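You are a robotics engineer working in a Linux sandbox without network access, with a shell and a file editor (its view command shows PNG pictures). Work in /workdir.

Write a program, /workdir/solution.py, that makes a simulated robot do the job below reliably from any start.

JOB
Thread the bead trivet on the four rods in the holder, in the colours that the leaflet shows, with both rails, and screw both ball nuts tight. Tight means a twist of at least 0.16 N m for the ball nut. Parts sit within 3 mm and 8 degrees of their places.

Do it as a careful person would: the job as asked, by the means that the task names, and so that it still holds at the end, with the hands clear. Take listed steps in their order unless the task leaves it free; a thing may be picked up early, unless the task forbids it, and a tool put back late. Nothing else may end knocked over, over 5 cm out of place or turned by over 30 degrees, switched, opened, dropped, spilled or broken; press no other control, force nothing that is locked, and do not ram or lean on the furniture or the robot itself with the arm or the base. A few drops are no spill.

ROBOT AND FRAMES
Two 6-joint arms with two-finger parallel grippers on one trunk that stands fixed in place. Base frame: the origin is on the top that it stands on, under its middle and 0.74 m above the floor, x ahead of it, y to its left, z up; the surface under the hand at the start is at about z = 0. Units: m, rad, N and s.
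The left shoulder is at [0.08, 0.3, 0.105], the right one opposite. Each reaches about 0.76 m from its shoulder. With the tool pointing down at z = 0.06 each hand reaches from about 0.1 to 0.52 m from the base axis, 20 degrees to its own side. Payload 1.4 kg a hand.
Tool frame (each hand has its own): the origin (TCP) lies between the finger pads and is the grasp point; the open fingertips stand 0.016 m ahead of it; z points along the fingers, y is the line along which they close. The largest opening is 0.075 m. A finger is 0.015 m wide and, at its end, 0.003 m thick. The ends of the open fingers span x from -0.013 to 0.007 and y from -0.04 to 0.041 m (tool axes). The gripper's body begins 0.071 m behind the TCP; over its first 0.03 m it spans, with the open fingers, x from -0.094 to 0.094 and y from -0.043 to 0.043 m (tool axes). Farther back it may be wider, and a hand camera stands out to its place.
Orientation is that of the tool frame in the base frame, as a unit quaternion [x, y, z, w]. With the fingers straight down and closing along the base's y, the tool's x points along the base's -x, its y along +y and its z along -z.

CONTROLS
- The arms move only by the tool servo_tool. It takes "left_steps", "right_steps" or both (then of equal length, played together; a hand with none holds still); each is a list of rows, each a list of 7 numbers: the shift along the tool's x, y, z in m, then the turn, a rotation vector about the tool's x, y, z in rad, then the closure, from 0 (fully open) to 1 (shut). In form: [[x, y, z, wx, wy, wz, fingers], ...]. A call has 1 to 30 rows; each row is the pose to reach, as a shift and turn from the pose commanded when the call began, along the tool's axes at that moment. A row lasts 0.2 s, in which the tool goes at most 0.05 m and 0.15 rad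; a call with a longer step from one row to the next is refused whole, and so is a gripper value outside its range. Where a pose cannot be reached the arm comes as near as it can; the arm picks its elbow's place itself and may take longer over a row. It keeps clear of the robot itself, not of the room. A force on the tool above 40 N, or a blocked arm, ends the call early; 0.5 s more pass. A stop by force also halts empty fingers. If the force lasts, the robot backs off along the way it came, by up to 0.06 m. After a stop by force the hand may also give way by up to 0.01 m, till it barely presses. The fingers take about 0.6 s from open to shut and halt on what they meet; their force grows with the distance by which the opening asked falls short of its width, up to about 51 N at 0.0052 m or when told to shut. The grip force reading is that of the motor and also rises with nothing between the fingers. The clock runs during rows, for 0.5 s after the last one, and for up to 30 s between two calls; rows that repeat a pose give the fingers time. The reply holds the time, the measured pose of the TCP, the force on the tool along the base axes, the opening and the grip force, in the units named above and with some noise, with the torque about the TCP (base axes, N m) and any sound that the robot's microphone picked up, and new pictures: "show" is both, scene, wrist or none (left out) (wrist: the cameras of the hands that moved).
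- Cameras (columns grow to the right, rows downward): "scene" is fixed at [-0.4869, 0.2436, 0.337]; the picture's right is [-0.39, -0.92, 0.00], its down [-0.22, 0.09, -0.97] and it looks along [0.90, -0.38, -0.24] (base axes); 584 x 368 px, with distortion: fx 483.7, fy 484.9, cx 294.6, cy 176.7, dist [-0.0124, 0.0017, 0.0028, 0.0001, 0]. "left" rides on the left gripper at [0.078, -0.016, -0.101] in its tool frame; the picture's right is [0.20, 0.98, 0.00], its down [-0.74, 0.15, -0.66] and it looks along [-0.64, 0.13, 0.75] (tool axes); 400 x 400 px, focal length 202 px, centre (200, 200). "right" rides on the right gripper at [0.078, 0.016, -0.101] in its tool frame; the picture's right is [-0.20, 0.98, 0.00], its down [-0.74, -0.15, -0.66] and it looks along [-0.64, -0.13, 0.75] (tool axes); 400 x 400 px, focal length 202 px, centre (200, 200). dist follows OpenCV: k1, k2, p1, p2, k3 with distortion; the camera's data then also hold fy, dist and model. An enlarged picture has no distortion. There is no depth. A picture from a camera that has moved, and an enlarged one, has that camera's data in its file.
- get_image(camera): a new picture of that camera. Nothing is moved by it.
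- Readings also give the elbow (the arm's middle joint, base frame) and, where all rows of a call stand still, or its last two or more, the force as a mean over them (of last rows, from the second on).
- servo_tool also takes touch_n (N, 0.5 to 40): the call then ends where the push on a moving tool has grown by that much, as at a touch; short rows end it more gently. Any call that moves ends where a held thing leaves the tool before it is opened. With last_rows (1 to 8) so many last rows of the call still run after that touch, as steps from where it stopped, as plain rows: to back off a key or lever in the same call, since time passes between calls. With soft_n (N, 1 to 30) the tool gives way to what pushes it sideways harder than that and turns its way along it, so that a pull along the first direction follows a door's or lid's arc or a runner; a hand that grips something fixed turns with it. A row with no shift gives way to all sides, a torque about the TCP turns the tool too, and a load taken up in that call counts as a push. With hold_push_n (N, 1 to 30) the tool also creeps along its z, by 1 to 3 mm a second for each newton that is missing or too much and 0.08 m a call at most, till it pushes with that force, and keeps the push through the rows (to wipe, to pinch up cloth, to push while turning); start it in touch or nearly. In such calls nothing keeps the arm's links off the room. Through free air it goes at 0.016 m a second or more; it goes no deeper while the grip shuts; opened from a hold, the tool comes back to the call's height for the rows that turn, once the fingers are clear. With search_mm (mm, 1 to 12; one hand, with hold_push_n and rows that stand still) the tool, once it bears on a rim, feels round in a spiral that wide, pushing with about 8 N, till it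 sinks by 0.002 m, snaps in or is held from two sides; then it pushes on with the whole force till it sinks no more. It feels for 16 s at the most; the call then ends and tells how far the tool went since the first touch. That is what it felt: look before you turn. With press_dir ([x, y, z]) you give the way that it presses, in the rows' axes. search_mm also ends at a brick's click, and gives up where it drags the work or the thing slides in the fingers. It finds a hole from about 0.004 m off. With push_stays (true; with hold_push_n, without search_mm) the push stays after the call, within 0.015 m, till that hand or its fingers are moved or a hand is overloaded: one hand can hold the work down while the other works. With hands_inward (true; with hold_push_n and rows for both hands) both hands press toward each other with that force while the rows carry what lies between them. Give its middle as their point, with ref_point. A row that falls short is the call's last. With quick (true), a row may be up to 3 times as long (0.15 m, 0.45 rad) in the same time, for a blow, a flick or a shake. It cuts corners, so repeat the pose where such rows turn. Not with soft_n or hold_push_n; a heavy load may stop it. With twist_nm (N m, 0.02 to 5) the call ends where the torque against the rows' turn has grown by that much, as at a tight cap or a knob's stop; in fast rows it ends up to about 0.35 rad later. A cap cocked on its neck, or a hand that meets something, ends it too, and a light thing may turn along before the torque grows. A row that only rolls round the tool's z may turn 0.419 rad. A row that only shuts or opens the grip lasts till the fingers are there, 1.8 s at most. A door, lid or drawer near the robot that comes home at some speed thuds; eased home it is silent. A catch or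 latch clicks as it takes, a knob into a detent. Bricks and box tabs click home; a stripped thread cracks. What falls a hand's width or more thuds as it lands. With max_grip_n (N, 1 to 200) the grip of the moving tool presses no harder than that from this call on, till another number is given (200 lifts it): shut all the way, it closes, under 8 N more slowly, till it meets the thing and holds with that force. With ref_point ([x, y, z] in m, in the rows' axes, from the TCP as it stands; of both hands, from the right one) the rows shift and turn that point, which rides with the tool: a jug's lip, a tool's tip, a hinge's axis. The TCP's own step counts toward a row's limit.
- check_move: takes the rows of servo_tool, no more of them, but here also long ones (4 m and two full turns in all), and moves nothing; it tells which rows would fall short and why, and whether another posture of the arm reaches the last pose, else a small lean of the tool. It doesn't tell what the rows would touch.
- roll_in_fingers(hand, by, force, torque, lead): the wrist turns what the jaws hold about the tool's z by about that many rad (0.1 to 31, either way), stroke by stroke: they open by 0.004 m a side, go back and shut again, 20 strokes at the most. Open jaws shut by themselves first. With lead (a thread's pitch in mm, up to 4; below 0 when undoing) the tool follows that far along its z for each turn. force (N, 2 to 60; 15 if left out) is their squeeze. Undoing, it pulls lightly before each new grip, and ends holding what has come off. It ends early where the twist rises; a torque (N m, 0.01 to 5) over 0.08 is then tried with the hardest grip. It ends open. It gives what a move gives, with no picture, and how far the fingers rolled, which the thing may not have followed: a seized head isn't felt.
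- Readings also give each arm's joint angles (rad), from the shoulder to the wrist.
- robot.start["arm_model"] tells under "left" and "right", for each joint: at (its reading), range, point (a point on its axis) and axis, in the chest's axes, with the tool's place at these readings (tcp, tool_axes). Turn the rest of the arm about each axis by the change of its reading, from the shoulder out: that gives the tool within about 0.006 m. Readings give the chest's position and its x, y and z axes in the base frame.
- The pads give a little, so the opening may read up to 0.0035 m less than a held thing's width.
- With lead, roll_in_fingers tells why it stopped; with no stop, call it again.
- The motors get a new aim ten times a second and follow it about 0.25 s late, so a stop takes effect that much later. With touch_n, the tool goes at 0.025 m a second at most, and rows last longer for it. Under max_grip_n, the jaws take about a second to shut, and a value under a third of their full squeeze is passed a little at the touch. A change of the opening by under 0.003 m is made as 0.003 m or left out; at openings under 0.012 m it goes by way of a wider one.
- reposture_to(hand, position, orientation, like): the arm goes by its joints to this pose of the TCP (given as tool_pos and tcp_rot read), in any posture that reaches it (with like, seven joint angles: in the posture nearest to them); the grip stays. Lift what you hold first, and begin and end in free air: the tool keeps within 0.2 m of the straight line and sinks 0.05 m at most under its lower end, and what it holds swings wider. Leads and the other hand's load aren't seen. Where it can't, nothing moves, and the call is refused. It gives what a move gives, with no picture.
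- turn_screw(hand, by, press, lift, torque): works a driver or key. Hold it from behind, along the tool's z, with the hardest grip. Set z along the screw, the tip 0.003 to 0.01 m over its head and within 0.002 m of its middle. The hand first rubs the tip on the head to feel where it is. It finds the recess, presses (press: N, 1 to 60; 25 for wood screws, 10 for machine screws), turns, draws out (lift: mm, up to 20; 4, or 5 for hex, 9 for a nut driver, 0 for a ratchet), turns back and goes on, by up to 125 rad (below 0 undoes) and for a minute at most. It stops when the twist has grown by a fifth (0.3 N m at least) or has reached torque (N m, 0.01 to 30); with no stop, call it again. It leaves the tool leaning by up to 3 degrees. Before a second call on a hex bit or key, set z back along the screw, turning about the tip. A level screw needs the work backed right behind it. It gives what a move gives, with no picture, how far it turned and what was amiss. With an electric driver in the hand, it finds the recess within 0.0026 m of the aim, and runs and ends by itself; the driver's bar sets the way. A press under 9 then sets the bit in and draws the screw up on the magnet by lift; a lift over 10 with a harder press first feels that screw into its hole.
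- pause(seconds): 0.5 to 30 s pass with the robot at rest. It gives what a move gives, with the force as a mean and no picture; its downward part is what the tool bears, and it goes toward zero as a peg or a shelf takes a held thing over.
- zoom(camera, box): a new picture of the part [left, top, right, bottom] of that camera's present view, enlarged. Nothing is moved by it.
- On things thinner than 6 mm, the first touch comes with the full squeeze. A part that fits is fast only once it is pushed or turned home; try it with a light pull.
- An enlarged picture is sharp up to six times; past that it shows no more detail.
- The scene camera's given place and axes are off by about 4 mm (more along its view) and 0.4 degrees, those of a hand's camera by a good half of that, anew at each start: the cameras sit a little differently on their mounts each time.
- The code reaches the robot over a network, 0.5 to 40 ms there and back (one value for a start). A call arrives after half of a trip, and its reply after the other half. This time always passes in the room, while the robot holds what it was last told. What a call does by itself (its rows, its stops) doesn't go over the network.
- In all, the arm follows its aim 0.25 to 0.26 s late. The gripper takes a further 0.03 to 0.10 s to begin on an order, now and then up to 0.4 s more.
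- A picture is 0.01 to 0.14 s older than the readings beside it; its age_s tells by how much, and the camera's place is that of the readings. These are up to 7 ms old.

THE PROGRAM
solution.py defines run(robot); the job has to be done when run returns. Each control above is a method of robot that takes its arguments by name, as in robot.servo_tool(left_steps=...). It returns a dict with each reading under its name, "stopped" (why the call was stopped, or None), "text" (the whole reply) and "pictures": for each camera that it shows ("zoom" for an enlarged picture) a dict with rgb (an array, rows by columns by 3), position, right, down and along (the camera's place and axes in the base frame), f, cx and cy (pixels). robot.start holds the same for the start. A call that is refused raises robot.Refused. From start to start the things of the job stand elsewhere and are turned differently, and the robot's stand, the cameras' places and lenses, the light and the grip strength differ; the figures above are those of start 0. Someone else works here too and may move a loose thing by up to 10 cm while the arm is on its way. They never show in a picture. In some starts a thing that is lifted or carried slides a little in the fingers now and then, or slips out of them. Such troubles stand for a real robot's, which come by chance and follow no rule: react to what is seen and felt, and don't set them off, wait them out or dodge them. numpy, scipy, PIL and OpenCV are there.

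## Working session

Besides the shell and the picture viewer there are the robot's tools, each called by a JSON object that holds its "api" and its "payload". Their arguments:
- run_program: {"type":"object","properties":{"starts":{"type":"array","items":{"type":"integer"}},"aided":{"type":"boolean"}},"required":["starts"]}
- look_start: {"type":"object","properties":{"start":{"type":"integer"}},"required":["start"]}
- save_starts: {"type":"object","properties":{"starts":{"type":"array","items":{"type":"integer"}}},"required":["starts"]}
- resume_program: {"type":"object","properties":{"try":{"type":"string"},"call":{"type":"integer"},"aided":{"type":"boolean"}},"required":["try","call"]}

Start 0 reads:
t: 0.0
left_tool_pos: [0.3063, 0.294, 0.1196]
left_tcp_rot: [-0.001, 1.0, -0.006, -0.003]
left_force: [0.1, -0.9, -0.7]
left_wrist_torque: [0.01, 0.0, 0.01]
left_width: 0.0749
left_grip_force: 0.0
left_joint angles: [0.012, 0.073, 0.0, 1.772, 1.302, 1.559, 0.014]
left_elbow: [0.0991, 0.2991, 0.3679]
right_tool_pos: [0.3978, -0.2949, 0.1218]
right_tcp_rot: [0.003, 1.0, 0.006, -0.01]
right_force: [-0.4, -0.7, 0.1]
right_wrist_torque: [-0.01, 0.0, 0.02]
right_width: 0.0749
right_grip_force: 0.0
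right_joint angles: [0.007, 0.452, 0.0, 1.285, 1.426, 1.559, 0.014]
right_elbow: [0.195, -0.299, 0.342]
chest position: [0.0, -0.0001, 0.105]
chest axes: [[1.0, 0.0, 0.0], [0.0, 1.0, 0.0], [0.0, 0.0, 1.0]]
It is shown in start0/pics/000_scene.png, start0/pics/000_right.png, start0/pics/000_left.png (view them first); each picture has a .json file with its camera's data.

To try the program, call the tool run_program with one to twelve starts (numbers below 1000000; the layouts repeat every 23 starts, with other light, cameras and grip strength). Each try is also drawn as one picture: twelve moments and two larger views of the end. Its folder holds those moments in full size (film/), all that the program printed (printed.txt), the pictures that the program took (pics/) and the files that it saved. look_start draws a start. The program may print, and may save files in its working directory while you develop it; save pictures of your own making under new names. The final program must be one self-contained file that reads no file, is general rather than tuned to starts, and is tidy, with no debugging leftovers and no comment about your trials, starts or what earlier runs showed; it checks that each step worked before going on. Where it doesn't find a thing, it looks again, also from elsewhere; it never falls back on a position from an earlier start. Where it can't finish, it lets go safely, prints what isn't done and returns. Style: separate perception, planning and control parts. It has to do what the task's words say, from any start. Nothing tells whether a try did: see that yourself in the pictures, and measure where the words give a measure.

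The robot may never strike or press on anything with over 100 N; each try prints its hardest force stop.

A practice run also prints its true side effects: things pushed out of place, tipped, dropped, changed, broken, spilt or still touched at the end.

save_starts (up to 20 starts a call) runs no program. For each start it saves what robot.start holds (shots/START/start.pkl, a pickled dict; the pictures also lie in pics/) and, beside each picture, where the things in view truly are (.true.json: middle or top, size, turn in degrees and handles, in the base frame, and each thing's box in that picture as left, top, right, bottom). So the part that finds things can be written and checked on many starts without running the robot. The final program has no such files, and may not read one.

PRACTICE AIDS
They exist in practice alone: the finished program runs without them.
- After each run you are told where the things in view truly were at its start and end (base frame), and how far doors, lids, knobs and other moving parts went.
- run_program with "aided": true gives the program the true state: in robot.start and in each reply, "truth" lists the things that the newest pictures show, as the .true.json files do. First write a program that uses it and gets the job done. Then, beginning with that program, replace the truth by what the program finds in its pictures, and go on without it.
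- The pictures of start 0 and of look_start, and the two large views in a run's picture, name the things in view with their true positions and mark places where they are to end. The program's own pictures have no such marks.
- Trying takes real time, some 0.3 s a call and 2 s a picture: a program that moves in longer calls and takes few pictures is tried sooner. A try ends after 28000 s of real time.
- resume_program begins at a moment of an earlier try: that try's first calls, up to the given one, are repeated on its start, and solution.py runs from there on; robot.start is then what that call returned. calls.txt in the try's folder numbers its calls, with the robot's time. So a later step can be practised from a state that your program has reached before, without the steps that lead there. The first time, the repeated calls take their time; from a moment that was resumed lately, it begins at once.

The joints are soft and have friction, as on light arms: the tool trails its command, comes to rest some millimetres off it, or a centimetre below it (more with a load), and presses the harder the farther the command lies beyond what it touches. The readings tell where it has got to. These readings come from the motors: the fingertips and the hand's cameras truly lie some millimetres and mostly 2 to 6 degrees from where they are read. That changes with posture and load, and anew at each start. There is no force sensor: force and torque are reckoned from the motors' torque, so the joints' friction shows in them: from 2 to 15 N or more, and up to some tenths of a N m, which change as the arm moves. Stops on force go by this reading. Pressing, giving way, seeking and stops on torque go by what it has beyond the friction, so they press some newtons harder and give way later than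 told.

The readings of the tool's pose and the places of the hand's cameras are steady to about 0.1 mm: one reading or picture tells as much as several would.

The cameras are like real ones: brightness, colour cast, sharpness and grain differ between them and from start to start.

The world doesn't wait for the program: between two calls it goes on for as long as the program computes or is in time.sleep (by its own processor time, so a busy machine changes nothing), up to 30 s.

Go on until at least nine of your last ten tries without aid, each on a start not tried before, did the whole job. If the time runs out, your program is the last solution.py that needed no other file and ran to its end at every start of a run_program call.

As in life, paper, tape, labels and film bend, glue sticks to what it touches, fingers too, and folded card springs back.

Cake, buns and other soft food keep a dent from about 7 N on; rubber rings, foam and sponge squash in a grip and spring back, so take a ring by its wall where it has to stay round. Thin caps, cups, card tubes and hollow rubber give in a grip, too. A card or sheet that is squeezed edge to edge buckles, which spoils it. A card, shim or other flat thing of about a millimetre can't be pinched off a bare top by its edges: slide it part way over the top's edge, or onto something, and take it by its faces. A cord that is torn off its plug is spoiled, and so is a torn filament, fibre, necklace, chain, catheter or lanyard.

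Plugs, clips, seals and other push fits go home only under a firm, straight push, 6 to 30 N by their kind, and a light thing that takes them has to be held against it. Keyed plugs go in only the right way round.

```bash
cd /workdir; ls -laR . | head -50; cat start0/pics/*.json; nproc; free -g; python3 -c "import cv2, scipy, numpy, sys; print(cv2.__version__, scipy.__version__, numpy.__version__, sys.version)"
```

```text
.:
total 16
drwxr-xr-x  4 agent agent 4096 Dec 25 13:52 .
drwxr-xr-x 22 root  root  4096 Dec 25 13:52 ..
drwxr-xr-x  2 agent agent 4096 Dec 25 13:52 pics
drwxr-xr-x  3 agent agent 4096 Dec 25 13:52 start0

./pics:
total 8
drwxr-xr-x 2 agent agent 4096 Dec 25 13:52 .
drwxr-xr-x 4 agent agent 4096 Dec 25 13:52 ..

./start0:
total 12
drwxr-xr-x 3 agent agent 4096 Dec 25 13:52 .
drwxr-xr-x 4 agent agent 4096 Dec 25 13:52 ..
drwxr-xr-x 2 agent agent 4096 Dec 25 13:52 pics

./start0/pics:
total 812
drwxr-xr-x 2 agent agent   4096 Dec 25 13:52 .
drwxr-xr-x 3 agent agent   4096 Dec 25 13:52 ..
-rw-r--r-- 1 agent agent    199 Jan  1  1970 000_left.json
-rw-r--r-- 1 agent agent 229815 Jan  1  1970 000_left.png
-rw-r--r-- 1 agent agent    200 Jan  1  1970 000_right.json
-rw-r--r-- 1 agent agent 261309 Jan  1  1970 000_right.png
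-rw-r--r-- 1 agent agent    277 Jan  1  1970 000_scene.json
-rw-r--r-- 1 agent agent 313509 Jan  1  1970 000_scene.png
{"position": [0.2288, 0.2792, 0.2207], "right": [-0.2058, 0.9786, -0.0114], "down": [0.7419, 0.1636, 0.6502], "along": [0.6381, 0.1254, -0.7597], "f": 202.3, "cx": 200.0, "cy": 200.0, "age_s": 0.028}{"position": [0.3219, -0.2785, 0.2237], "right": [0.2095, 0.9778, 0.0073], "down": [0.7515, -0.1658, 0.6385], "along": [0.6255, -0.1283, -0.7695], "f": 202.3, "cx": 200.0, "cy": 200.0, "age_s": 0.025}{"position": [-0.4869, 0.2436, 0.337], "right": [-0.3879, -0.9217, 0.0], "down": [-0.2168, 0.0912, -0.9719], "along": [0.8958, -0.3771, -0.2352], "f": 483.7, "cx": 294.6, "cy": 176.7, "fy": 484.9, "dist": [-0.0124, 0.0017, 0.0028, 0.0001, 0], "model": "radial", "age_s": 0.098}2
               total        used        free      shared  buff/cache   available
Mem:               3           0           3           0           0           3
Swap:              0           0           0
4.12.0 1.16.1 2.3.5 3.13.15 (main, Aug  5 2026, 12:25:43) [GCC 15.3.0]
```

View /workdir/start0/pics/000_scene.png

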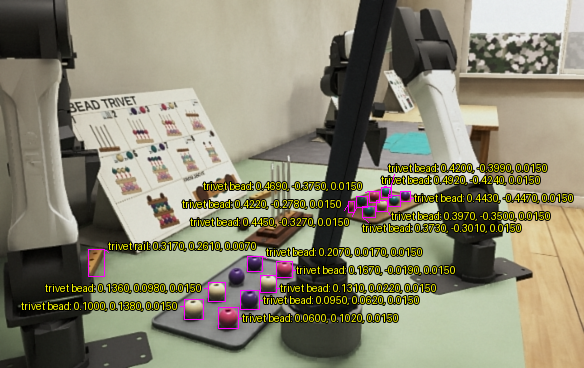

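View /workdir/start0/pics/000_right.png

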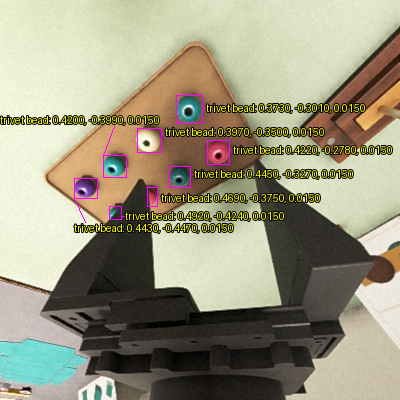

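View /workdir/start0/pics/000_left.png

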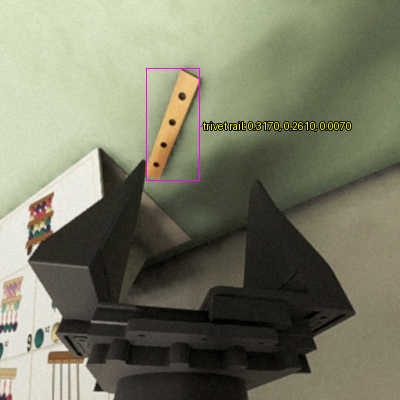

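{"api": "save_starts", "payload": {"starts": [0,1,2,3,4,5,6,7,8,9,10,11,12,13,14,15,16,17,18,19]}}

```text
shots/0: start.pkl, pics/000_scene.true.json, pics/000_right.true.json, pics/000_left.true.json
shots/1: start.pkl, pics/000_scene.true.json, pics/000_right.true.json, pics/000_left.true.json
shots/2: start.pkl, pics/000_scene.true.json, pics/000_right.true.json, pics/000_left.true.json
shots/3: start.pkl, pics/000_scene.true.json, pics/000_right.true.json, pics/000_left.true.json
shots/4: start.pkl, pics/000_scene.true.json, pics/000_right.true.json, pics/000_left.true.json
shots/5: start.pkl, pics/000_scene.true.json, pics/000_right.true.json, pics/000_left.true.json
shots/6: start.pkl, pics/000_scene.true.json, pics/000_right.true.json, pics/000_left.true.json
shots/7: start.pkl, pics/000_scene.true.json, pics/000_right.true.json, pics/000_left.true.json
shots/8: start.pkl, pics/000_scene.true.json, pics/000_right.true.json, pics/000_left.true.json
shots/9: start.pkl, pics/000_scene.true.json, pics/000_right.true.json, pics/000_left.true.json
shots/10: start.pkl, pics/000_scene.true.json, pics/000_right.true.json, pics/000_left.true.json
shots/11: start.pkl, pics/000_scene.true.json, pics/000_right.true.json, pics/000_left.true.json
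shots/12: start.pkl, pics/000_scene.true.json, pics/000_right.true.json, pics/000_left.true.json
shots/13: start.pkl, pics/000_scene.true.json, pics/000_right.true.json, pics/000_left.true.json
shots/14: start.pkl, pics/000_scene.true.json, pics/000_right.true.json, pics/000_left.true.json
shots/15: start.pkl, pics/000_scene.true.json, pics/000_right.true.json, pics/000_left.true.json
shots/16: start.pkl, pics/000_scene.true.json, pics/000_right.true.json, pics/000_left.true.json
shots/17: start.pkl, pics/000_scene.true.json, pics/000_right.true.json, pics/000_left.true.json
shots/18: start.pkl, pics/000_scene.true.json, pics/000_right.true.json, pics/000_left.true.json
shots/19: start.pkl, pics/000_scene.true.json, pics/000_right.true.json, pics/000_left.true.json
```

{"api": "look_start", "payload": {"start": 1}}

```text
t: 0.0
left_tool_pos: [0.3063, 0.2955, 0.139]
left_tcp_rot: [-0.003, 1.0, -0.004, -0.003]
left_force: [0.4, -1.1, 0.8]
left_wrist_torque: [0.0, 0.02, 0.0]
left_width: 0.0749
left_grip_force: 0.1
left_joint angles: [0.009, 0.075, 0.0, 1.693, 1.381, 1.562, 0.014]
left_elbow: [0.1, 0.3, 0.368]
right_tool_pos: [0.3982, -0.2951, 0.1222]
right_tcp_rot: [0.004, 1.0, 0.004, -0.01]
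right_force: [-0.5, 0.0, -0.3]
right_wrist_torque: [-0.02, 0.0, -0.01]
right_width: 0.0749
right_grip_force: 0.2
right_joint angles: [0.009, 0.454, 0.0, 1.283, 1.426, 1.562, 0.014]
right_elbow: [0.1959, -0.2989, 0.3419]
chest position: [-0.0001, 0.0001, 0.1051]
chest axes: [[1.0, 0.0, 0.0], [0.0, 1.0, 0.0], [0.0, 0.0, 1.0]]
pictures: runs/002_start1/pics/000_scene.png, runs/002_start1/pics/000_right.png, runs/002_start1/pics/000_left.png
```

```bash
cd /workdir; ls shots/0 shots/0/pics; for f in shots/0/pics/*.true.json; do echo $f; cat $f; echo; done; python3 -c "
import pickle
s=pickle.load(open('shots/0/start.pkl','rb'))
for k,v in s.items():
    if k!='pictures': print(k,':',v)
for k,v in s['pictures'].items(): print(k,{a:(b if a!='rgb' else b.shape) for a,b in v.items()})
"
```

```text
shots/0:
pics
start.pkl

shots/0/pics:
000_left.json
000_left.png
000_left.true.json
000_right.json
000_right.png
000_right.true.json
000_scene.json
000_scene.png
000_scene.true.json
shots/0/pics/000_left.true.json
{"time_s": 0.0, "things": [{"name": "trivet bead", "centre": [0.469, -0.375, 0.015], "size": [0.025, 0.025, 0.022], "yaw": -65.0, "tilt": 0, "foot_top_z": [0.004, 0.026]}, {"name": "trivet bead", "centre": [0.095, 0.062, 0.015], "size": [0.025, 0.025, 0.022], "yaw": -48.0, "tilt": 0, "foot_top_z": [0.004, 0.026]}, {"name": "trivet bead", "centre": [0.207, 0.017, 0.015], "size": [0.025, 0.025, 0.022], "yaw": -48.0, "tilt": 0, "foot_top_z": [0.004, 0.026]}, {"name": "trivet bead", "centre": [0.422, -0.278, 0.015], "size": [0.025, 0.025, 0.022], "yaw": -65.0, "tilt": 0, "foot_top_z": [0.004, 0.026]}, {"name": "trivet bead", "centre": [0.136, 0.098, 0.015], "size": [0.025, 0.025, 0.022], "yaw": -48.0, "tilt": 0, "foot_top_z": [0.004, 0.026]}, {"name": "trivet bead", "centre":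 [0.06, 0.102, 0.015], "size": [0.025, 0.025, 0.022], "yaw": -48.0, "tilt": 0, "foot_top_z": [0.004, 0.026]}, {"name": "trivet bead", "centre": [0.167, -0.019, 0.015], "size": [0.025, 0.025, 0.022], "yaw": -48.0, "tilt": 0, "foot_top_z": [0.004, 0.026]}, {"name": "trivet bead", "centre": [0.397, -0.35, 0.015], "size": [0.025, 0.025, 0.022], "yaw": -65.0, "tilt": 0, "foot_top_z": [0.004, 0.026]}, {"name": "trivet rail", "centre": [0.317, 0.261, 0.007], "size": [0.118, 0.018, 0.014], "yaw": 167.0, "tilt": 0, "foot_top_z": [0.0, 0.014], "box": [146, 68, 199, 180]}, {"name": "trivet bead", "centre": [0.492, -0.424, 0.015], "size": [0.025, 0.025, 0.022], "yaw": -65.0, "tilt": 0, "foot_top_z": [0.004, 0.026]}, {"name": "trivet bead", "centre": [0.131, 0.022, 0.015], "size": [0.025, 0.025, 0.022], "yaw": -48.0, "tilt": 0, "foot_top_z": [0.004, 0.026]}, {"name": "trivet bead", "centre": [0.1, 0.138, 0.015], "size": [0.025, 0.025, 0.022], "yaw": -48.0, "tilt": 0, "foot_top_z": [0.004, 0.026]}, {"name": "trivet bead", "centre": [0.445, -0.327, 0.015], "size": [0.025, 0.025, 0.022], "yaw": -65.0, "tilt": 0, "foot_top_z": [0.004, 0.026]}, {"name": "trivet bead", "centre": [0.443, -0.447, 0.015], "size": [0.025, 0.025, 0.022], "yaw": -65.0, "tilt": 0, "foot_top_z": [0.004, 0.026]}, {"name": "trivet bead", "centre": [0.373, -0.301, 0.015], "size": [0.025, 0.025, 0.022], "yaw": -65.0, "tilt": 0, "foot_top_z": [0.004, 0.026]}, {"name": "trivet bead", "centre": [0.42, -0.399, 0.015], "size": [0.025, 0.025, 0.022], "yaw": -65.0, "tilt": 0, "foot_top_z": [0.004, 0.026]}]}
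shots/0/pics/000_right.true.json
{"time_s": 0.0, "things": [{"name": "trivet bead", "centre": [0.469, -0.375, 0.015], "size": [0.025, 0.025, 0.022], "yaw": -65.0, "tilt": 0, "foot_top_z": [0.004, 0.026], "box": [147, 187, 157, 206]}, {"name": "trivet bead", "centre": [0.095, 0.062, 0.015], "size": [0.025, 0.025, 0.022], "yaw": -48.0, "tilt": 0, "foot_top_z": [0.004, 0.026]}, {"name": "trivet bead", "centre": [0.207, 0.017, 0.015], "size": [0.025, 0.025, 0.022], "yaw": -48.0, "tilt": 0, "foot_top_z": [0.004, 0.026]}, {"name": "trivet bead", "centre": [0.422, -0.278, 0.015], "size": [0.025, 0.025, 0.022], "yaw": -65.0, "tilt": 0, "foot_top_z": [0.004, 0.026], "box": [207, 140, 229, 164]}, {"name": "trivet bead", "centre": [0.136, 0.098, 0.015], "size": [0.025, 0.025, 0.022], "yaw": -48.0, "tilt": 0, "foot_top_z": [0.004, 0.026]}, {"name": "trivet bead", "centre": [0.06, 0.102, 0.015], "size": [0.025, 0.025, 0.022], "yaw": -48.0, "tilt": 0, "foot_top_z": [0.004, 0.026]}, {"name": "trivet bead", "centre": [0.167, -0.019, 0.015], "size": [0.025, 0.025, 0.022], "yaw": -48.0, "tilt": 0, "foot_top_z": [0.004, 0.026]}, {"name": "trivet bead", "centre": [0.397, -0.35, 0.015], "size": [0.025, 0.025, 0.022], "yaw": -65.0, "tilt": 0, "foot_top_z": [0.004, 0.026], "box": [137, 128, 161, 152]}, {"name": "trivet rail", "centre": [0.317, 0.261, 0.007], "size": [0.118, 0.018, 0.014], "yaw": 167.0, "tilt": 0, "foot_top_z": [0.0, 0.014]}, {"name": "trivet bead", "centre": [0.492, -0.424, 0.015], "size": [0.025, 0.025, 0.022], "yaw": -65.0, "tilt": 0, "foot_top_z": [0.004, 0.026], "box": [109, 206, 121, 219]}, {"name": "trivet bead", "centre": [0.131, 0.022, 0.015], "size": [0.025, 0.025, 0.022], "yaw": -48.0, "tilt": 0, "foot_top_z": [0.004, 0.026]}, {"name": "trivet bead", "centre": [0.1,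 0.138, 0.015], "size": [0.025, 0.025, 0.022], "yaw": -48.0, "tilt": 0, "foot_top_z": [0.004, 0.026]}, {"name": "trivet bead", "centre": [0.445, -0.327, 0.015], "size": [0.025, 0.025, 0.022], "yaw": -65.0, "tilt": 0, "foot_top_z": [0.004, 0.026], "box": [169, 166, 190, 187]}, {"name": "trivet bead", "centre": [0.443, -0.447, 0.015], "size": [0.025, 0.025, 0.022], "yaw": -65.0, "tilt": 0, "foot_top_z": [0.004, 0.026], "box": [74, 178, 97, 198]}, {"name": "trivet bead", "centre": [0.373, -0.301, 0.015], "size": [0.025, 0.025, 0.022], "yaw": -65.0, "tilt": 0, "foot_top_z": [0.004, 0.026], "box": [176, 95, 202, 123]}, {"name": "trivet bead", "centre": [0.42, -0.399, 0.015], "size": [0.025, 0.025, 0.022], "yaw": -65.0, "tilt": 0, "foot_top_z": [0.004, 0.026], "box": [103, 155, 126, 177]}]}
shots/0/pics/000_scene.true.json
{"time_s": 0.0, "things": [{"name": "trivet bead", "centre": [0.469, -0.375, 0.015], "size": [0.025, 0.025, 0.022], "yaw": -65.0, "tilt": 0, "foot_top_z": [0.004, 0.026], "box": [369, 191, 379, 202]}, {"name": "trivet bead", "centre": [0.095, 0.062, 0.015], "size": [0.025, 0.025, 0.022], "yaw": -48.0, "tilt": 0, "foot_top_z": [0.004, 0.026], "box": [240, 290, 259, 309]}, {"name": "trivet bead", "centre": [0.207, 0.017, 0.015], "size": [0.025, 0.025, 0.022], "yaw": -48.0, "tilt": 0, "foot_top_z": [0.004, 0.026], "box": [247, 256, 262, 271]}, {"name": "trivet bead", "centre": [0.422, -0.278, 0.015], "size": [0.025, 0.025, 0.022], "yaw": -65.0, "tilt": 0, "foot_top_z": [0.004, 0.026], "box": [348, 201, 354, 212]}, {"name": "trivet bead", "centre": [0.136, 0.098, 0.015], "size": [0.025, 0.025, 0.022], "yaw": -48.0, "tilt": 0, "foot_top_z": [0.004, 0.026], "box": [208, 282, 225, 301]}, {"name": "trivet bead", "centre": [0.06, 0.102, 0.015], "size": [0.025, 0.025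, 0.022], "yaw": -48.0, "tilt": 0, "foot_top_z": [0.004, 0.026], "box": [218, 307, 238, 328]}, {"name": "trivet bead", "centre": [0.167, -0.019, 0.015], "size": [0.025, 0.025, 0.022], "yaw": -48.0, "tilt": 0, "foot_top_z": [0.004, 0.026], "box": [276, 261, 292, 277]}, {"name": "trivet bead", "centre": [0.397, -0.35, 0.015], "size": [0.025, 0.025, 0.022], "yaw": -65.0, "tilt": 0, "foot_top_z": [0.004, 0.026], "box": [376, 200, 387, 211]}, {"name": "trivet rail", "centre": [0.317, 0.261, 0.007], "size": [0.118, 0.018, 0.014], "yaw": 167.0, "tilt": 0, "foot_top_z": [0.0, 0.014], "box": [88, 249, 104, 276]}, {"name": "trivet bead", "centre": [0.492, -0.424, 0.015], "size": [0.025, 0.025, 0.022], "yaw": -65.0, "tilt": 0, "foot_top_z": [0.004, 0.026], "box": [381, 187, 391, 197]}, {"name": "trivet bead", "centre": [0.131, 0.022, 0.015], "size": [0.025, 0.025, 0.022], "yaw": -48.0, "tilt": 0, "foot_top_z": [0.004, 0.026], "box": [260, 275, 276, 292]}, {"name": "trivet bead", "centre": [0.1, 0.138, 0.015], "size": [0.025, 0.025, 0.022], "yaw": -48.0, "tilt": 0, "foot_top_z": [0.004, 0.026], "box": [184, 299, 203, 319]}, {"name": "trivet bead", "centre": [0.445, -0.327, 0.015], "size": [0.025, 0.025, 0.022], "yaw": -65.0, "tilt": 0, "foot_top_z": [0.004, 0.026], "box": [356, 196, 367, 207]}, {"name": "trivet bead", "centre": [0.443, -0.447, 0.015], "size": [0.025, 0.025, 0.022], "yaw": -65.0, "tilt": 0, "foot_top_z": [0.004, 0.026], "box": [400, 191, 410, 201]}, {"name": "trivet bead", "centre": [0.373, -0.301, 0.015], "size": [0.025, 0.025, 0.022], "yaw": -65.0, "tilt": 0, "foot_top_z": [0.004, 0.026], "box": [362, 206, 375, 217]}, {"name": "trivet bead", "centre": [0.42, -0.399, 0.015], "size": [0.025, 0.025, 0.022], "yaw": -65.0, "tilt": 0, "foot_top_z": [0.004, 0.026], "box":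 [388, 195, 400, 206]}]}
stopped : None
text : t: 0.0
left_tool_pos: [0.3063, 0.294, 0.1196]
left_tcp_rot: [-0.001, 1.0, -0.006, -0.003]
left_force: [0.1, -0.9, -0.7]
left_wrist_torque: [0.01, 0.0, 0.01]
left_width: 0.0749
left_grip_force: 0.0
left_joint angles: [0.012, 0.073, 0.0, 1.772, 1.302, 1.559, 0.014]
left_elbow: [0.0991, 0.2991, 0.3679]
right_tool_pos: [0.3978, -0.2949, 0.1218]
right_tcp_rot: [0.003, 1.0, 0.006, -0.01]
right_force: [-0.4, -0.7, 0.1]
right_wrist_torque: [-0.01, 0.0, 0.02]
right_width: 0.0749
right_grip_force: 0.0
right_joint angles: [0.007, 0.452, 0.0, 1.285, 1.426, 1.559, 0.014]
right_elbow: [0.195, -0.299, 0.342]
chest position: [0.0, -0.0001, 0.105]
chest axes: [[1.0, 0.0, 0.0], [0.0, 1.0, 0.0], [0.0, 0.0, 1.0]]
t : 0.0
left_tool_pos : [0.3063, 0.294, 0.1196]
left_tcp_rot : [-0.001, 1.0, -0.006, -0.003]
left_force : [0.1, -0.9, -0.7]
left_wrist_torque : [0.01, 0.0, 0.01]
left_width : 0.0749
left_grip_force : 0.0
left_joint angles : [0.012, 0.073, 0.0, 1.772, 1.302, 1.559, 0.014]
left_elbow : [0.0991, 0.2991, 0.3679]
right_tool_pos : [0.3978, -0.2949, 0.1218]
right_tcp_rot : [0.003, 1.0, 0.006, -0.01]
right_force : [-0.4, -0.7, 0.1]
right_wrist_torque : [-0.01, 0.0, 0.02]
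right_width : 0.0749
right_grip_force : 0.0
right_joint angles : [0.007, 0.452, 0.0, 1.285, 1.426, 1.559, 0.014]
right_elbow : [0.195, -0.299, 0.342]
chest position : [0.0, -0.0001, 0.105]
chest axes : [[1.0, 0.0, 0.0], [0.0, 1.0, 0.0], [0.0, 0.0, 1.0]]
arm_model : {'left': {'at': [0.01222, 0.0733, 0.0, 1.77221, 1.30132, 1.55771, 0.01431], 'range': [[-2.58309, 3.01942], [-1.53589, 2.05949], [0.0, 0.0], [0.03491, 3.05433], [-1.53589, 1.53589], [0.03491, 3.10669], [-2.05949, 2.05949]], 'point': [[0.06, 0.3, -0.0409], [0.08, 0.2997, 0.0], [0.08, 0.2997, 0.0], [0.0993, 0.2995, 0.2633], [0.3514, 0.2964, 0.2546], [0.3905, 0.296, 0.1804], [0.3508, 0.296, 0.1453]], 'axis': [[0.0, 0.0, -1.0], [0.0121, 0.9999, 0.0], [0.0, 0.0, 0.0], [0.0121, 0.9999, 0.0], [0.0121, 0.9999, 0.0], [0.9999, -0.0121, -0.0051], [0.0053, 0.013, 0.9999]], 'slides': [False, False, False, False, False, False, False], 'tcp': [0.3061, 0.2942, 0.0146], 'tool_axes': [[-1.0, -0.0022, 0.0053], [-0.0022, 0.9999, -0.013], [-0.0053, -0.013, -0.9999]]}, 'right': {'at': [0.00733, 0.45239, 0.0, 1.28474, 1.42524, 1.55893, 0.01466], 'range': [[-2.58309, 3.01942], [-1.53589, 2.05949], [0.0, 0.0], [0.03491, 3.05433], [-1.53589, 1.53589], [0.03491, 3.10669], [-2.05949, 2.05949]], 'point': [[0.06, -0.3, -0.0409], [0.08, -0.2998, 0.0], [0.08, -0.2998, 0.0], [0.1954, -0.299, 0.2375], [0.4469, -0.2972, 0.2561], [0.4849, -0.2969, 0.1813], [0.4447, -0.2968, 0.1468]], 'axis': [[0.0, 0.0, 1.0], [-0.0073, 1.0, 0.0], [0.0, 0.0, 0.0], [-0.0073, 1.0, 0.0], [-0.0073, 1.0, 0.0], [-0.9998, -0.0073, 0.0208], [-0.0209, 0.0117, -0.9997]], 'slides': [False, False, False, False, False, False, False], 'tcp': [0.3979, -0.2949, 0.0168], 'tool_axes': [[-0.9998, 0.0074, 0.021], [0.0077, 0.9999, 0.0115], [-0.0209, 0.0117, -0.9997]]}}
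scene {'position': array([-0.4869,  0.2436,  0.337 ]), 'right': array([-0.3879, -0.9217,  0.    ]), 'down': array([-0.2168,  0.0912, -0.9719]), 'along': array([ 0.8958, -0.3771, -0.2352]), 'f': 483.7, 'cx': 294.6, 'cy': 176.7, 'fy': 484.9, 'dist': array([-0.0124,  0.0017,  0.0028,  0.0001,  0.    ]), 'model': 'radial', 'age_s': 0.098, 'rgb': (368, 584, 3)}
right {'position': array([ 0.3219, -0.2785,  0.2237]), 'right': array([0.2095, 0.9778, 0.0073]), 'down': array([ 0.7515, -0.1658,  0.6385]), 'along': array([ 0.6255, -0.1283, -0.7695]), 'f': 202.3, 'cx': 200.0, 'cy': 200.0, 'age_s': 0.025, 'rgb': (400, 400, 3)}
left {'position': array([0.2288, 0.2792, 0.2207]), 'right': array([-0.2058,  0.9786, -0.0114]), 'down': array([0.7419, 0.1636, 0.6502]), 'along': array([ 0.6381,  0.1254, -0.7597]), 'f': 202.3, 'cx': 200.0, 'cy': 200.0, 'age_s': 0.028, 'rgb': (400, 400, 3)}
```

```bash
cd /workdir; mkdir -p tmp; python3 -c "
import cv2,numpy as np
for part in range(2):
    ims=[cv2.imread(f'shots/{i}/pics/000_scene.png') for i in range(part*9,part*9+9)]
    for i,im in enumerate(ims): print(im.shape)
    ims=[cv2.resize(im,(584,368)) for im in ims]
    cv2.imwrite(f'tmp/m{part}.png',np.vstack([np.hstack(ims[r*3:r*3+3]) for r in range(3)]))
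"
```

```text
(368, 584, 3)
(368, 584, 3)
(368, 584, 3)
(368, 584, 3)
(368, 584, 3)
(368, 584, 3)
(368, 584, 3)
(368, 584, 3)
(368, 584, 3)
(368, 584, 3)
(368, 584, 3)
(368, 584, 3)
(368, 584, 3)
(368, 584, 3)
(368, 584, 3)
(368, 584, 3)
(368, 584, 3)
(368, 584, 3)
```

View /workdir/tmp/m0.png

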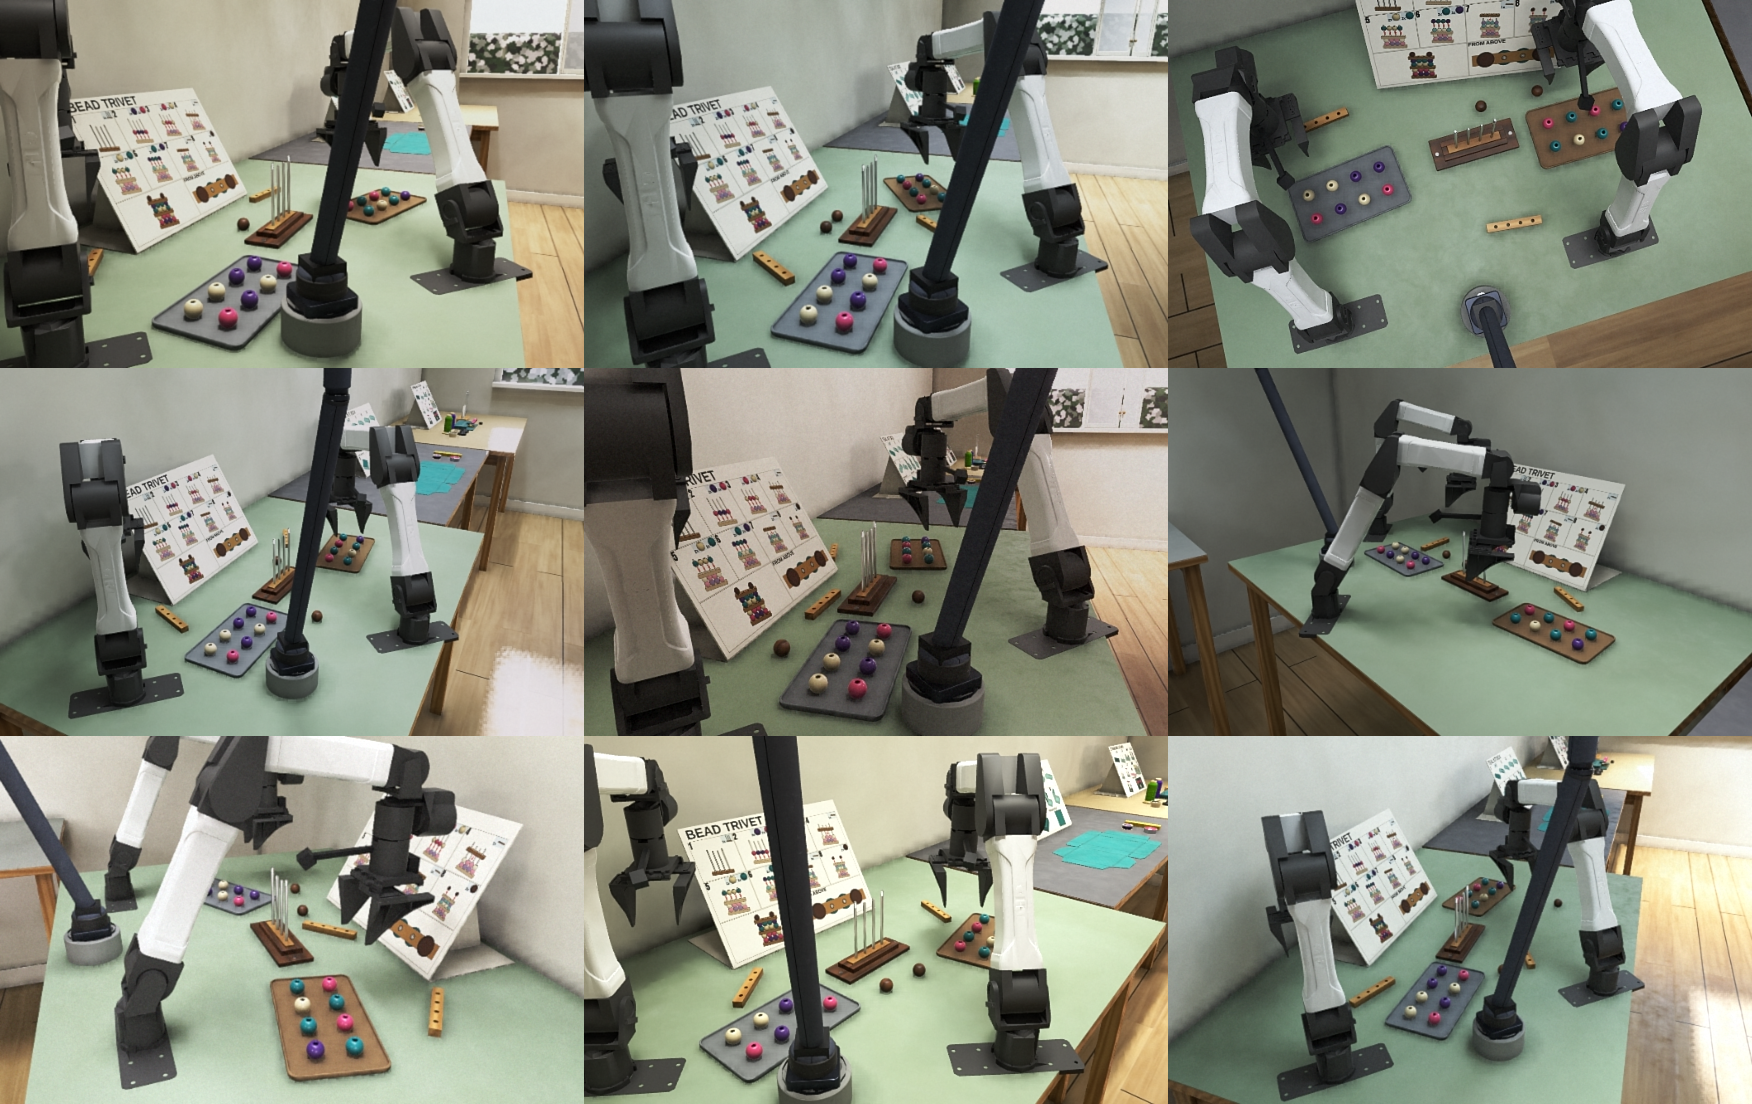

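View /workdir/tmp/m1.png

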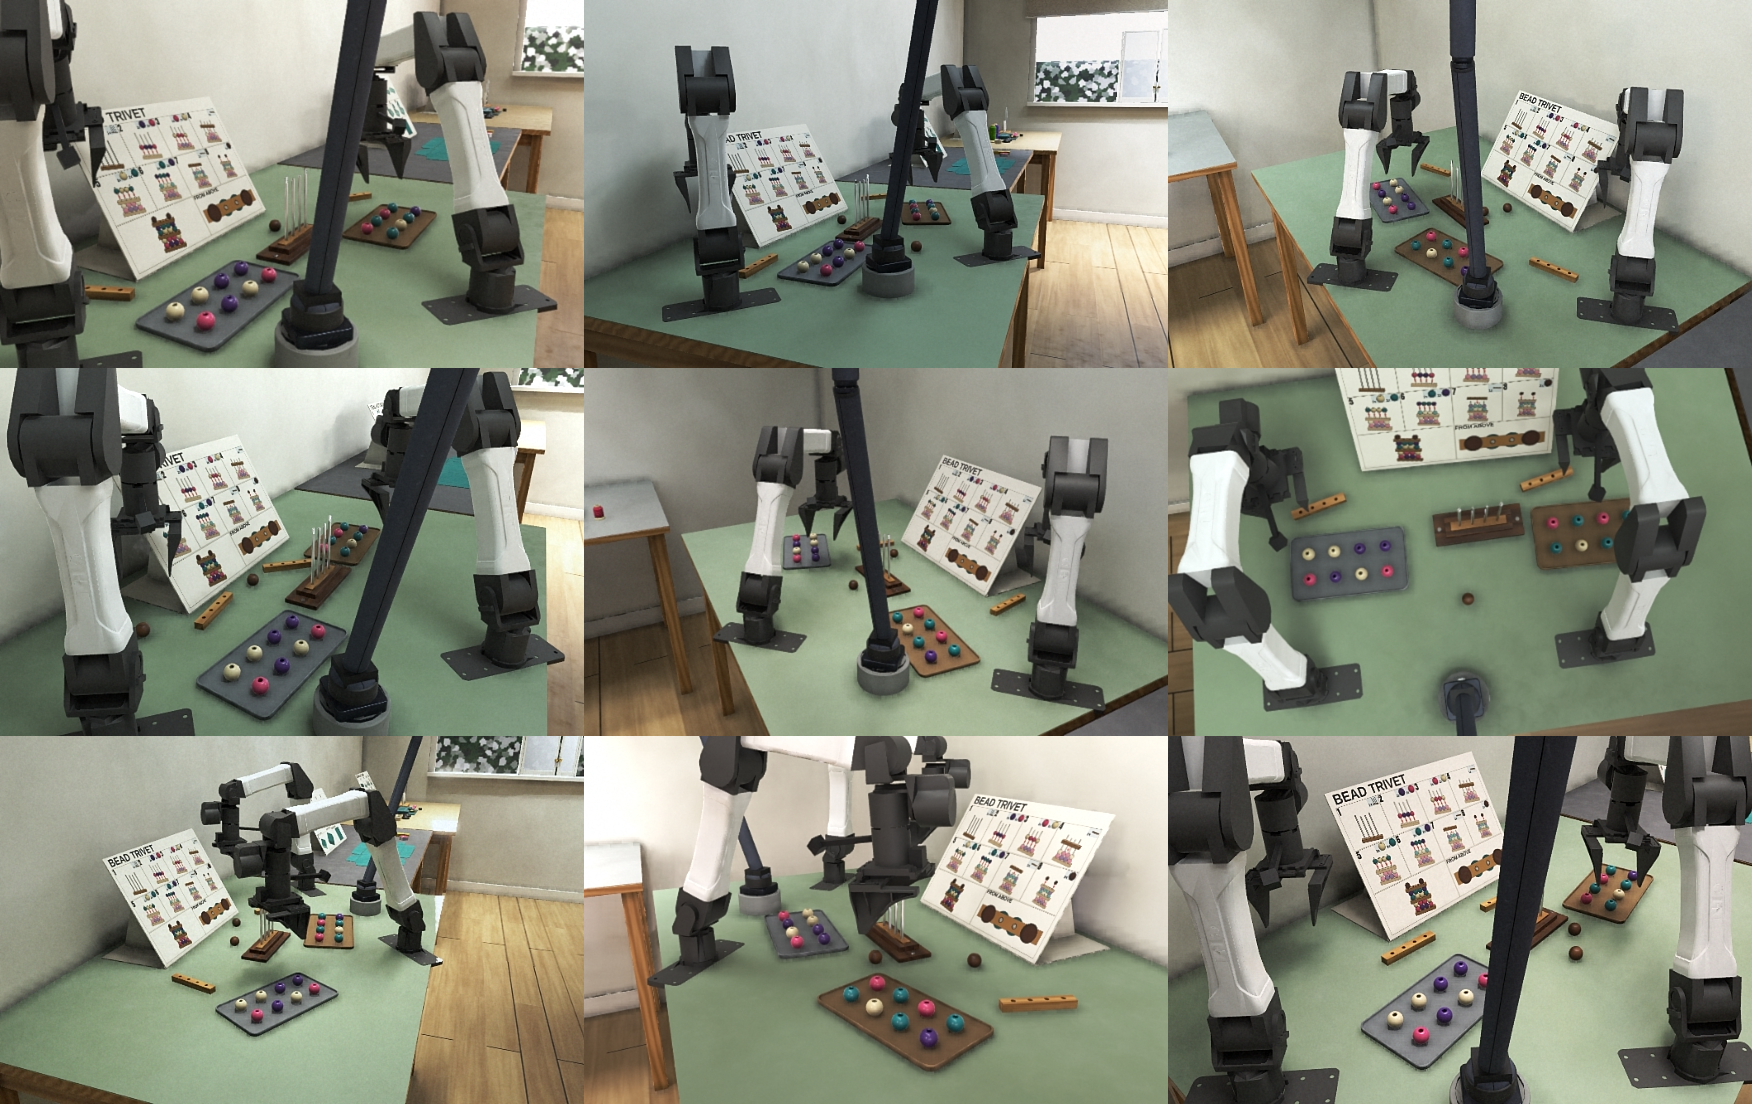

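```bash
cd /workdir; python3 -c "
import json,glob,pickle,numpy as np
for i in range(20):
    s=pickle.load(open(f'shots/{i}/start.pkl','rb'))
    d={}
    for f in glob.glob(f'shots/{i}/pics/*.true.json'):
        for t in json.load(open(f))['things']:
            d[(t['name'],tuple(t['centre']))]=t
    print(i,'cam',s['pictures']['scene']['position'],s['pictures']['scene']['f'],'L',s['left_tool_pos'],'R',s['right_tool_pos'], 'nbead',sum(k[0]=='trivet bead' for k in d))
    for k,t in d.items():
        if k[0]!='trivet bead': print('    ',{a:b for a,b in t.items() if a not in('box',)})
"
```

```text
0 cam [-0.4869  0.2436  0.337 ] 483.7 L [0.3063, 0.294, 0.1196] R [0.3978, -0.2949, 0.1218] nbead 15
     {'name': 'trivet rail', 'centre': [0.317, 0.261, 0.007], 'size': [0.118, 0.018, 0.014], 'yaw': 167.0, 'tilt': 0, 'foot_top_z': [0.0, 0.014]}
1 cam [-0.3989  0.2874  0.3844] 441.8 L [0.3063, 0.2955, 0.139] R [0.3982, -0.2951, 0.1222] nbead 15
     {'name': 'trivet rail', 'centre': [0.281, 0.137, 0.007], 'size': [0.118, 0.018, 0.014], 'yaw': 13.0, 'tilt': 0, 'foot_top_z': [0.0, 0.014]}
2 cam [0.0935 0.0173 1.0447] 484.4 L [0.3981, 0.2937, 0.1098] R [0.3988, -0.2945, 0.1265] nbead 15
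     {'name': 'trivet rail', 'centre': [0.492, 0.228, 0.007], 'size': [0.118, 0.018, 0.014], 'yaw': -84.0, 'tilt': 0, 'foot_top_z': [0.0, 0.014]}
3 cam [-0.7324  0.2491  0.6295] 497.7 L [0.306, 0.2946, 0.144] R [0.3987, -0.2948, 0.1219] nbead 15
     {'name': 'trivet rail', 'centre': [0.286, 0.197, 0.007], 'size': [0.118, 0.018, 0.014], 'yaw': 24.0, 'tilt': 0, 'foot_top_z': [0.0, 0.014]}
4 cam [-0.3792  0.2951  0.3545] 440.9 L [0.3096, 0.2945, 0.1796] R [0.3982, -0.2947, 0.125] nbead 15
     {'name': 'trivet rail', 'centre': [0.367, 0.007, 0.007], 'size': [0.118, 0.018, 0.014], 'yaw': -49.0, 'tilt': 0, 'foot_top_z': [0.0, 0.014]}
5 cam [ 0.4289 -1.3419  0.5601] 497.7 L [0.3062, 0.2946, 0.1245] R [0.399, -0.2951, 0.1218] nbead 15
     {'name': 'trivet rail', 'centre': [0.274, 0.175, 0.007], 'size': [0.118, 0.018, 0.014], 'yaw': -127.0, 'tilt': 0, 'foot_top_z': [0.0, 0.014]}
6 cam [ 0.0474 -0.9317  0.4483] 497.7 L [0.3976, 0.2945, 0.1142] R [0.3983, -0.2951, 0.1217] nbead 14
     {'name': 'trivet rail', 'centre': [0.458, -0.07, 0.007], 'size': [0.118, 0.018, 0.014], 'yaw': 131.0, 'tilt': 0, 'foot_top_z': [0.0, 0.014]}
     {'name': 'trivet rail', 'centre': [0.491, -0.397, 0.007], 'size': [0.118, 0.018, 0.014], 'yaw': 52.0, 'tilt': 0, 'foot_top_z': [0.0, 0.014]}
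7 cam [-0.5069 -0.0492  0.5012] 481.9 L [0.3058, 0.2941, 0.1447] R [0.3979, -0.2947, 0.1219] nbead 13
     {'name': 'trivet rail', 'centre': [0.28, 0.138, 0.007], 'size': [0.118, 0.018, 0.014], 'yaw': -10.0, 'tilt': 0, 'foot_top_z': [0.0, 0.014]}
     {'name': 'trivet rail', 'centre': [0.601, -0.278, 0.007], 'size': [0.118, 0.018, 0.014], 'yaw': 21.0, 'tilt': 0, 'foot_top_z': [0.0, 0.014]}
     {'name': 'ball nut', 'centre': [0.258, -0.121, 0.012], 'size': [0.026, 0.026, 0.023], 'yaw': -28.0, 'tilt': 0, 'foot_top_z': [0.0, 0.023]}
8 cam [-0.6387  0.3756  0.671 ] 497.7 L [0.3055, 0.295, 0.1259] R [0.3982, -0.2947, 0.1218] nbead 15
     {'name': 'trivet rail', 'centre': [0.253, 0.176, 0.007], 'size': [0.118, 0.018, 0.014], 'yaw': 115.0, 'tilt': 0, 'foot_top_z': [0.0, 0.014]}
9 cam [-0.5006  0.1892  0.3649] 497.7 L [0.3092, 0.2948, 0.1803] R [0.3977, -0.2947, 0.1222] nbead 15
     {'name': 'trivet rail', 'centre': [0.265, 0.264, 0.007], 'size': [0.118, 0.018, 0.014], 'yaw': 65.0, 'tilt': 0, 'foot_top_z': [0.0, 0.014]}
10 cam [-0.8204  0.3798  0.3783] 497.7 L [0.3061, 0.2944, 0.1307] R [0.3983, -0.2946, 0.1222] nbead 15
     {'name': 'trivet rail', 'centre': [0.21, 0.208, 0.007], 'size': [0.118, 0.018, 0.014], 'yaw': -46.0, 'tilt': 0, 'foot_top_z': [0.0, 0.014]}
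11 cam [-0.7901 -0.1274  0.6876] 497.7 L [0.397, 0.2944, 0.1182] R [0.3067, -0.2951, 0.1252] nbead 15
     {'name': 'trivet rail', 'centre': [0.652, 0.259, 0.007], 'size': [0.118, 0.018, 0.014], 'yaw': -114.0, 'tilt': 0, 'foot_top_z': [0.0, 0.014]}
12 cam [-0.4119  0.2079  0.4577] 440.7 L [0.2991, 0.243, 0.1261] R [0.3981, -0.2952, 0.1221] nbead 15
     {'name': 'trivet rail', 'centre': [0.332, 0.134, 0.007], 'size': [0.118, 0.018, 0.014], 'yaw': -37.0, 'tilt': 0, 'foot_top_z': [0.0, 0.014]}
13 cam [-0.7506 -0.223   0.6048] 497.7 L [0.3979, 0.2942, 0.1177] R [0.3065, -0.2947, 0.1251] nbead 15
     {'name': 'trivet rail', 'centre': [0.611, 0.207, 0.007], 'size': [0.118, 0.018, 0.014], 'yaw': -51.0, 'tilt': 0, 'foot_top_z': [0.0, 0.014]}
14 cam [ 0.0846 -0.016   1.0455] 497.7 L [0.398, 0.2936, 0.1144] R [0.3977, -0.2953, 0.122] nbead 15
     {'name': 'trivet rail', 'centre': [0.434, 0.255, 0.007], 'size': [0.118, 0.018, 0.014], 'yaw': -77.0, 'tilt': 0, 'foot_top_z': [0.0, 0.014]}
15 cam [0.8823 1.2734 0.5591] 497.7 L [0.3975, 0.294, 0.1176] R [0.306, -0.2964, 0.1248] nbead 15
     {'name': 'trivet rail', 'centre': [0.64, 0.252, 0.007], 'size': [0.118, 0.018, 0.014], 'yaw': 122.0, 'tilt': 0, 'foot_top_z': [0.0, 0.014]}
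16 cam [ 0.6651 -0.9851  0.383 ] 497.7 L [0.3059, 0.2947, 0.1358] R [0.399, -0.2942, 0.1269] nbead 15
     {'name': 'trivet rail', 'centre': [0.258, 0.141, 0.007], 'size': [0.118, 0.018, 0.014], 'yaw': 81.0, 'tilt': 0, 'foot_top_z': [0.0, 0.014]}
17 cam [-0.41    0.0658  0.555 ] 497.7 L [0.3064, 0.2946, 0.1247] R [0.3976, -0.2956, 0.122] nbead 15
     {'name': 'trivet rail', 'centre': [0.371, 0.105, 0.007], 'size': [0.118, 0.018, 0.014], 'yaw': 130.0, 'tilt': 0, 'foot_top_z': [0.0, 0.014]}
18 cam [0.2038 0.7973 0.3287] 497.7 L [0.3987, 0.2944, 0.109] R [0.3983, -0.295, 0.1219] nbead 15
     {'name': 'trivet rail', 'centre': [0.565, 0.228, 0.007], 'size': [0.118, 0.018, 0.014], 'yaw': -121.0, 'tilt': 0, 'foot_top_z': [0.0, 0.014]}
19 cam [-0.456  -0.6925  0.4642] 497.7 L [0.3978, 0.2949, 0.1142] R [0.3985, -0.2944, 0.1217] nbead 15
     {'name': 'trivet rail', 'centre': [0.154, -0.041, 0.007], 'size': [0.118, 0.018, 0.014], 'yaw': 105.0, 'tilt': 0, 'foot_top_z': [0.0, 0.014]}
```

```bash
cd /workdir; cat > solution.py <<'E'
import numpy as np, cv2
def save(n,p): cv2.imwrite(n+'.png',p['rgb'][:,:,::-1])
def run(robot):
    for i,b in enumerate([[335,50,540,240],[360,60,460,130],[440,70,540,140],[345,115,445,185],[420,125,520,195],[335,150,435,220],[400,165,500,235],[270,140,370,240]]):
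        r=robot.zoom(camera='scene',box=b)
        p=r['pictures']['zoom']
        print(r['text'], {k:(v if k!='rgb' else v.shape) for k,v in p.items()})
        save(f'z{i}',p)
    r=robot.zoom(camera='left',box=[100,100,200,200])
    p=r['pictures']['zoom']
    print(r['text'], {k:(v if k!='rgb' else v.shape) for k,v in p.items()})
    print(r.keys())
E
```

```text
(no output)
```

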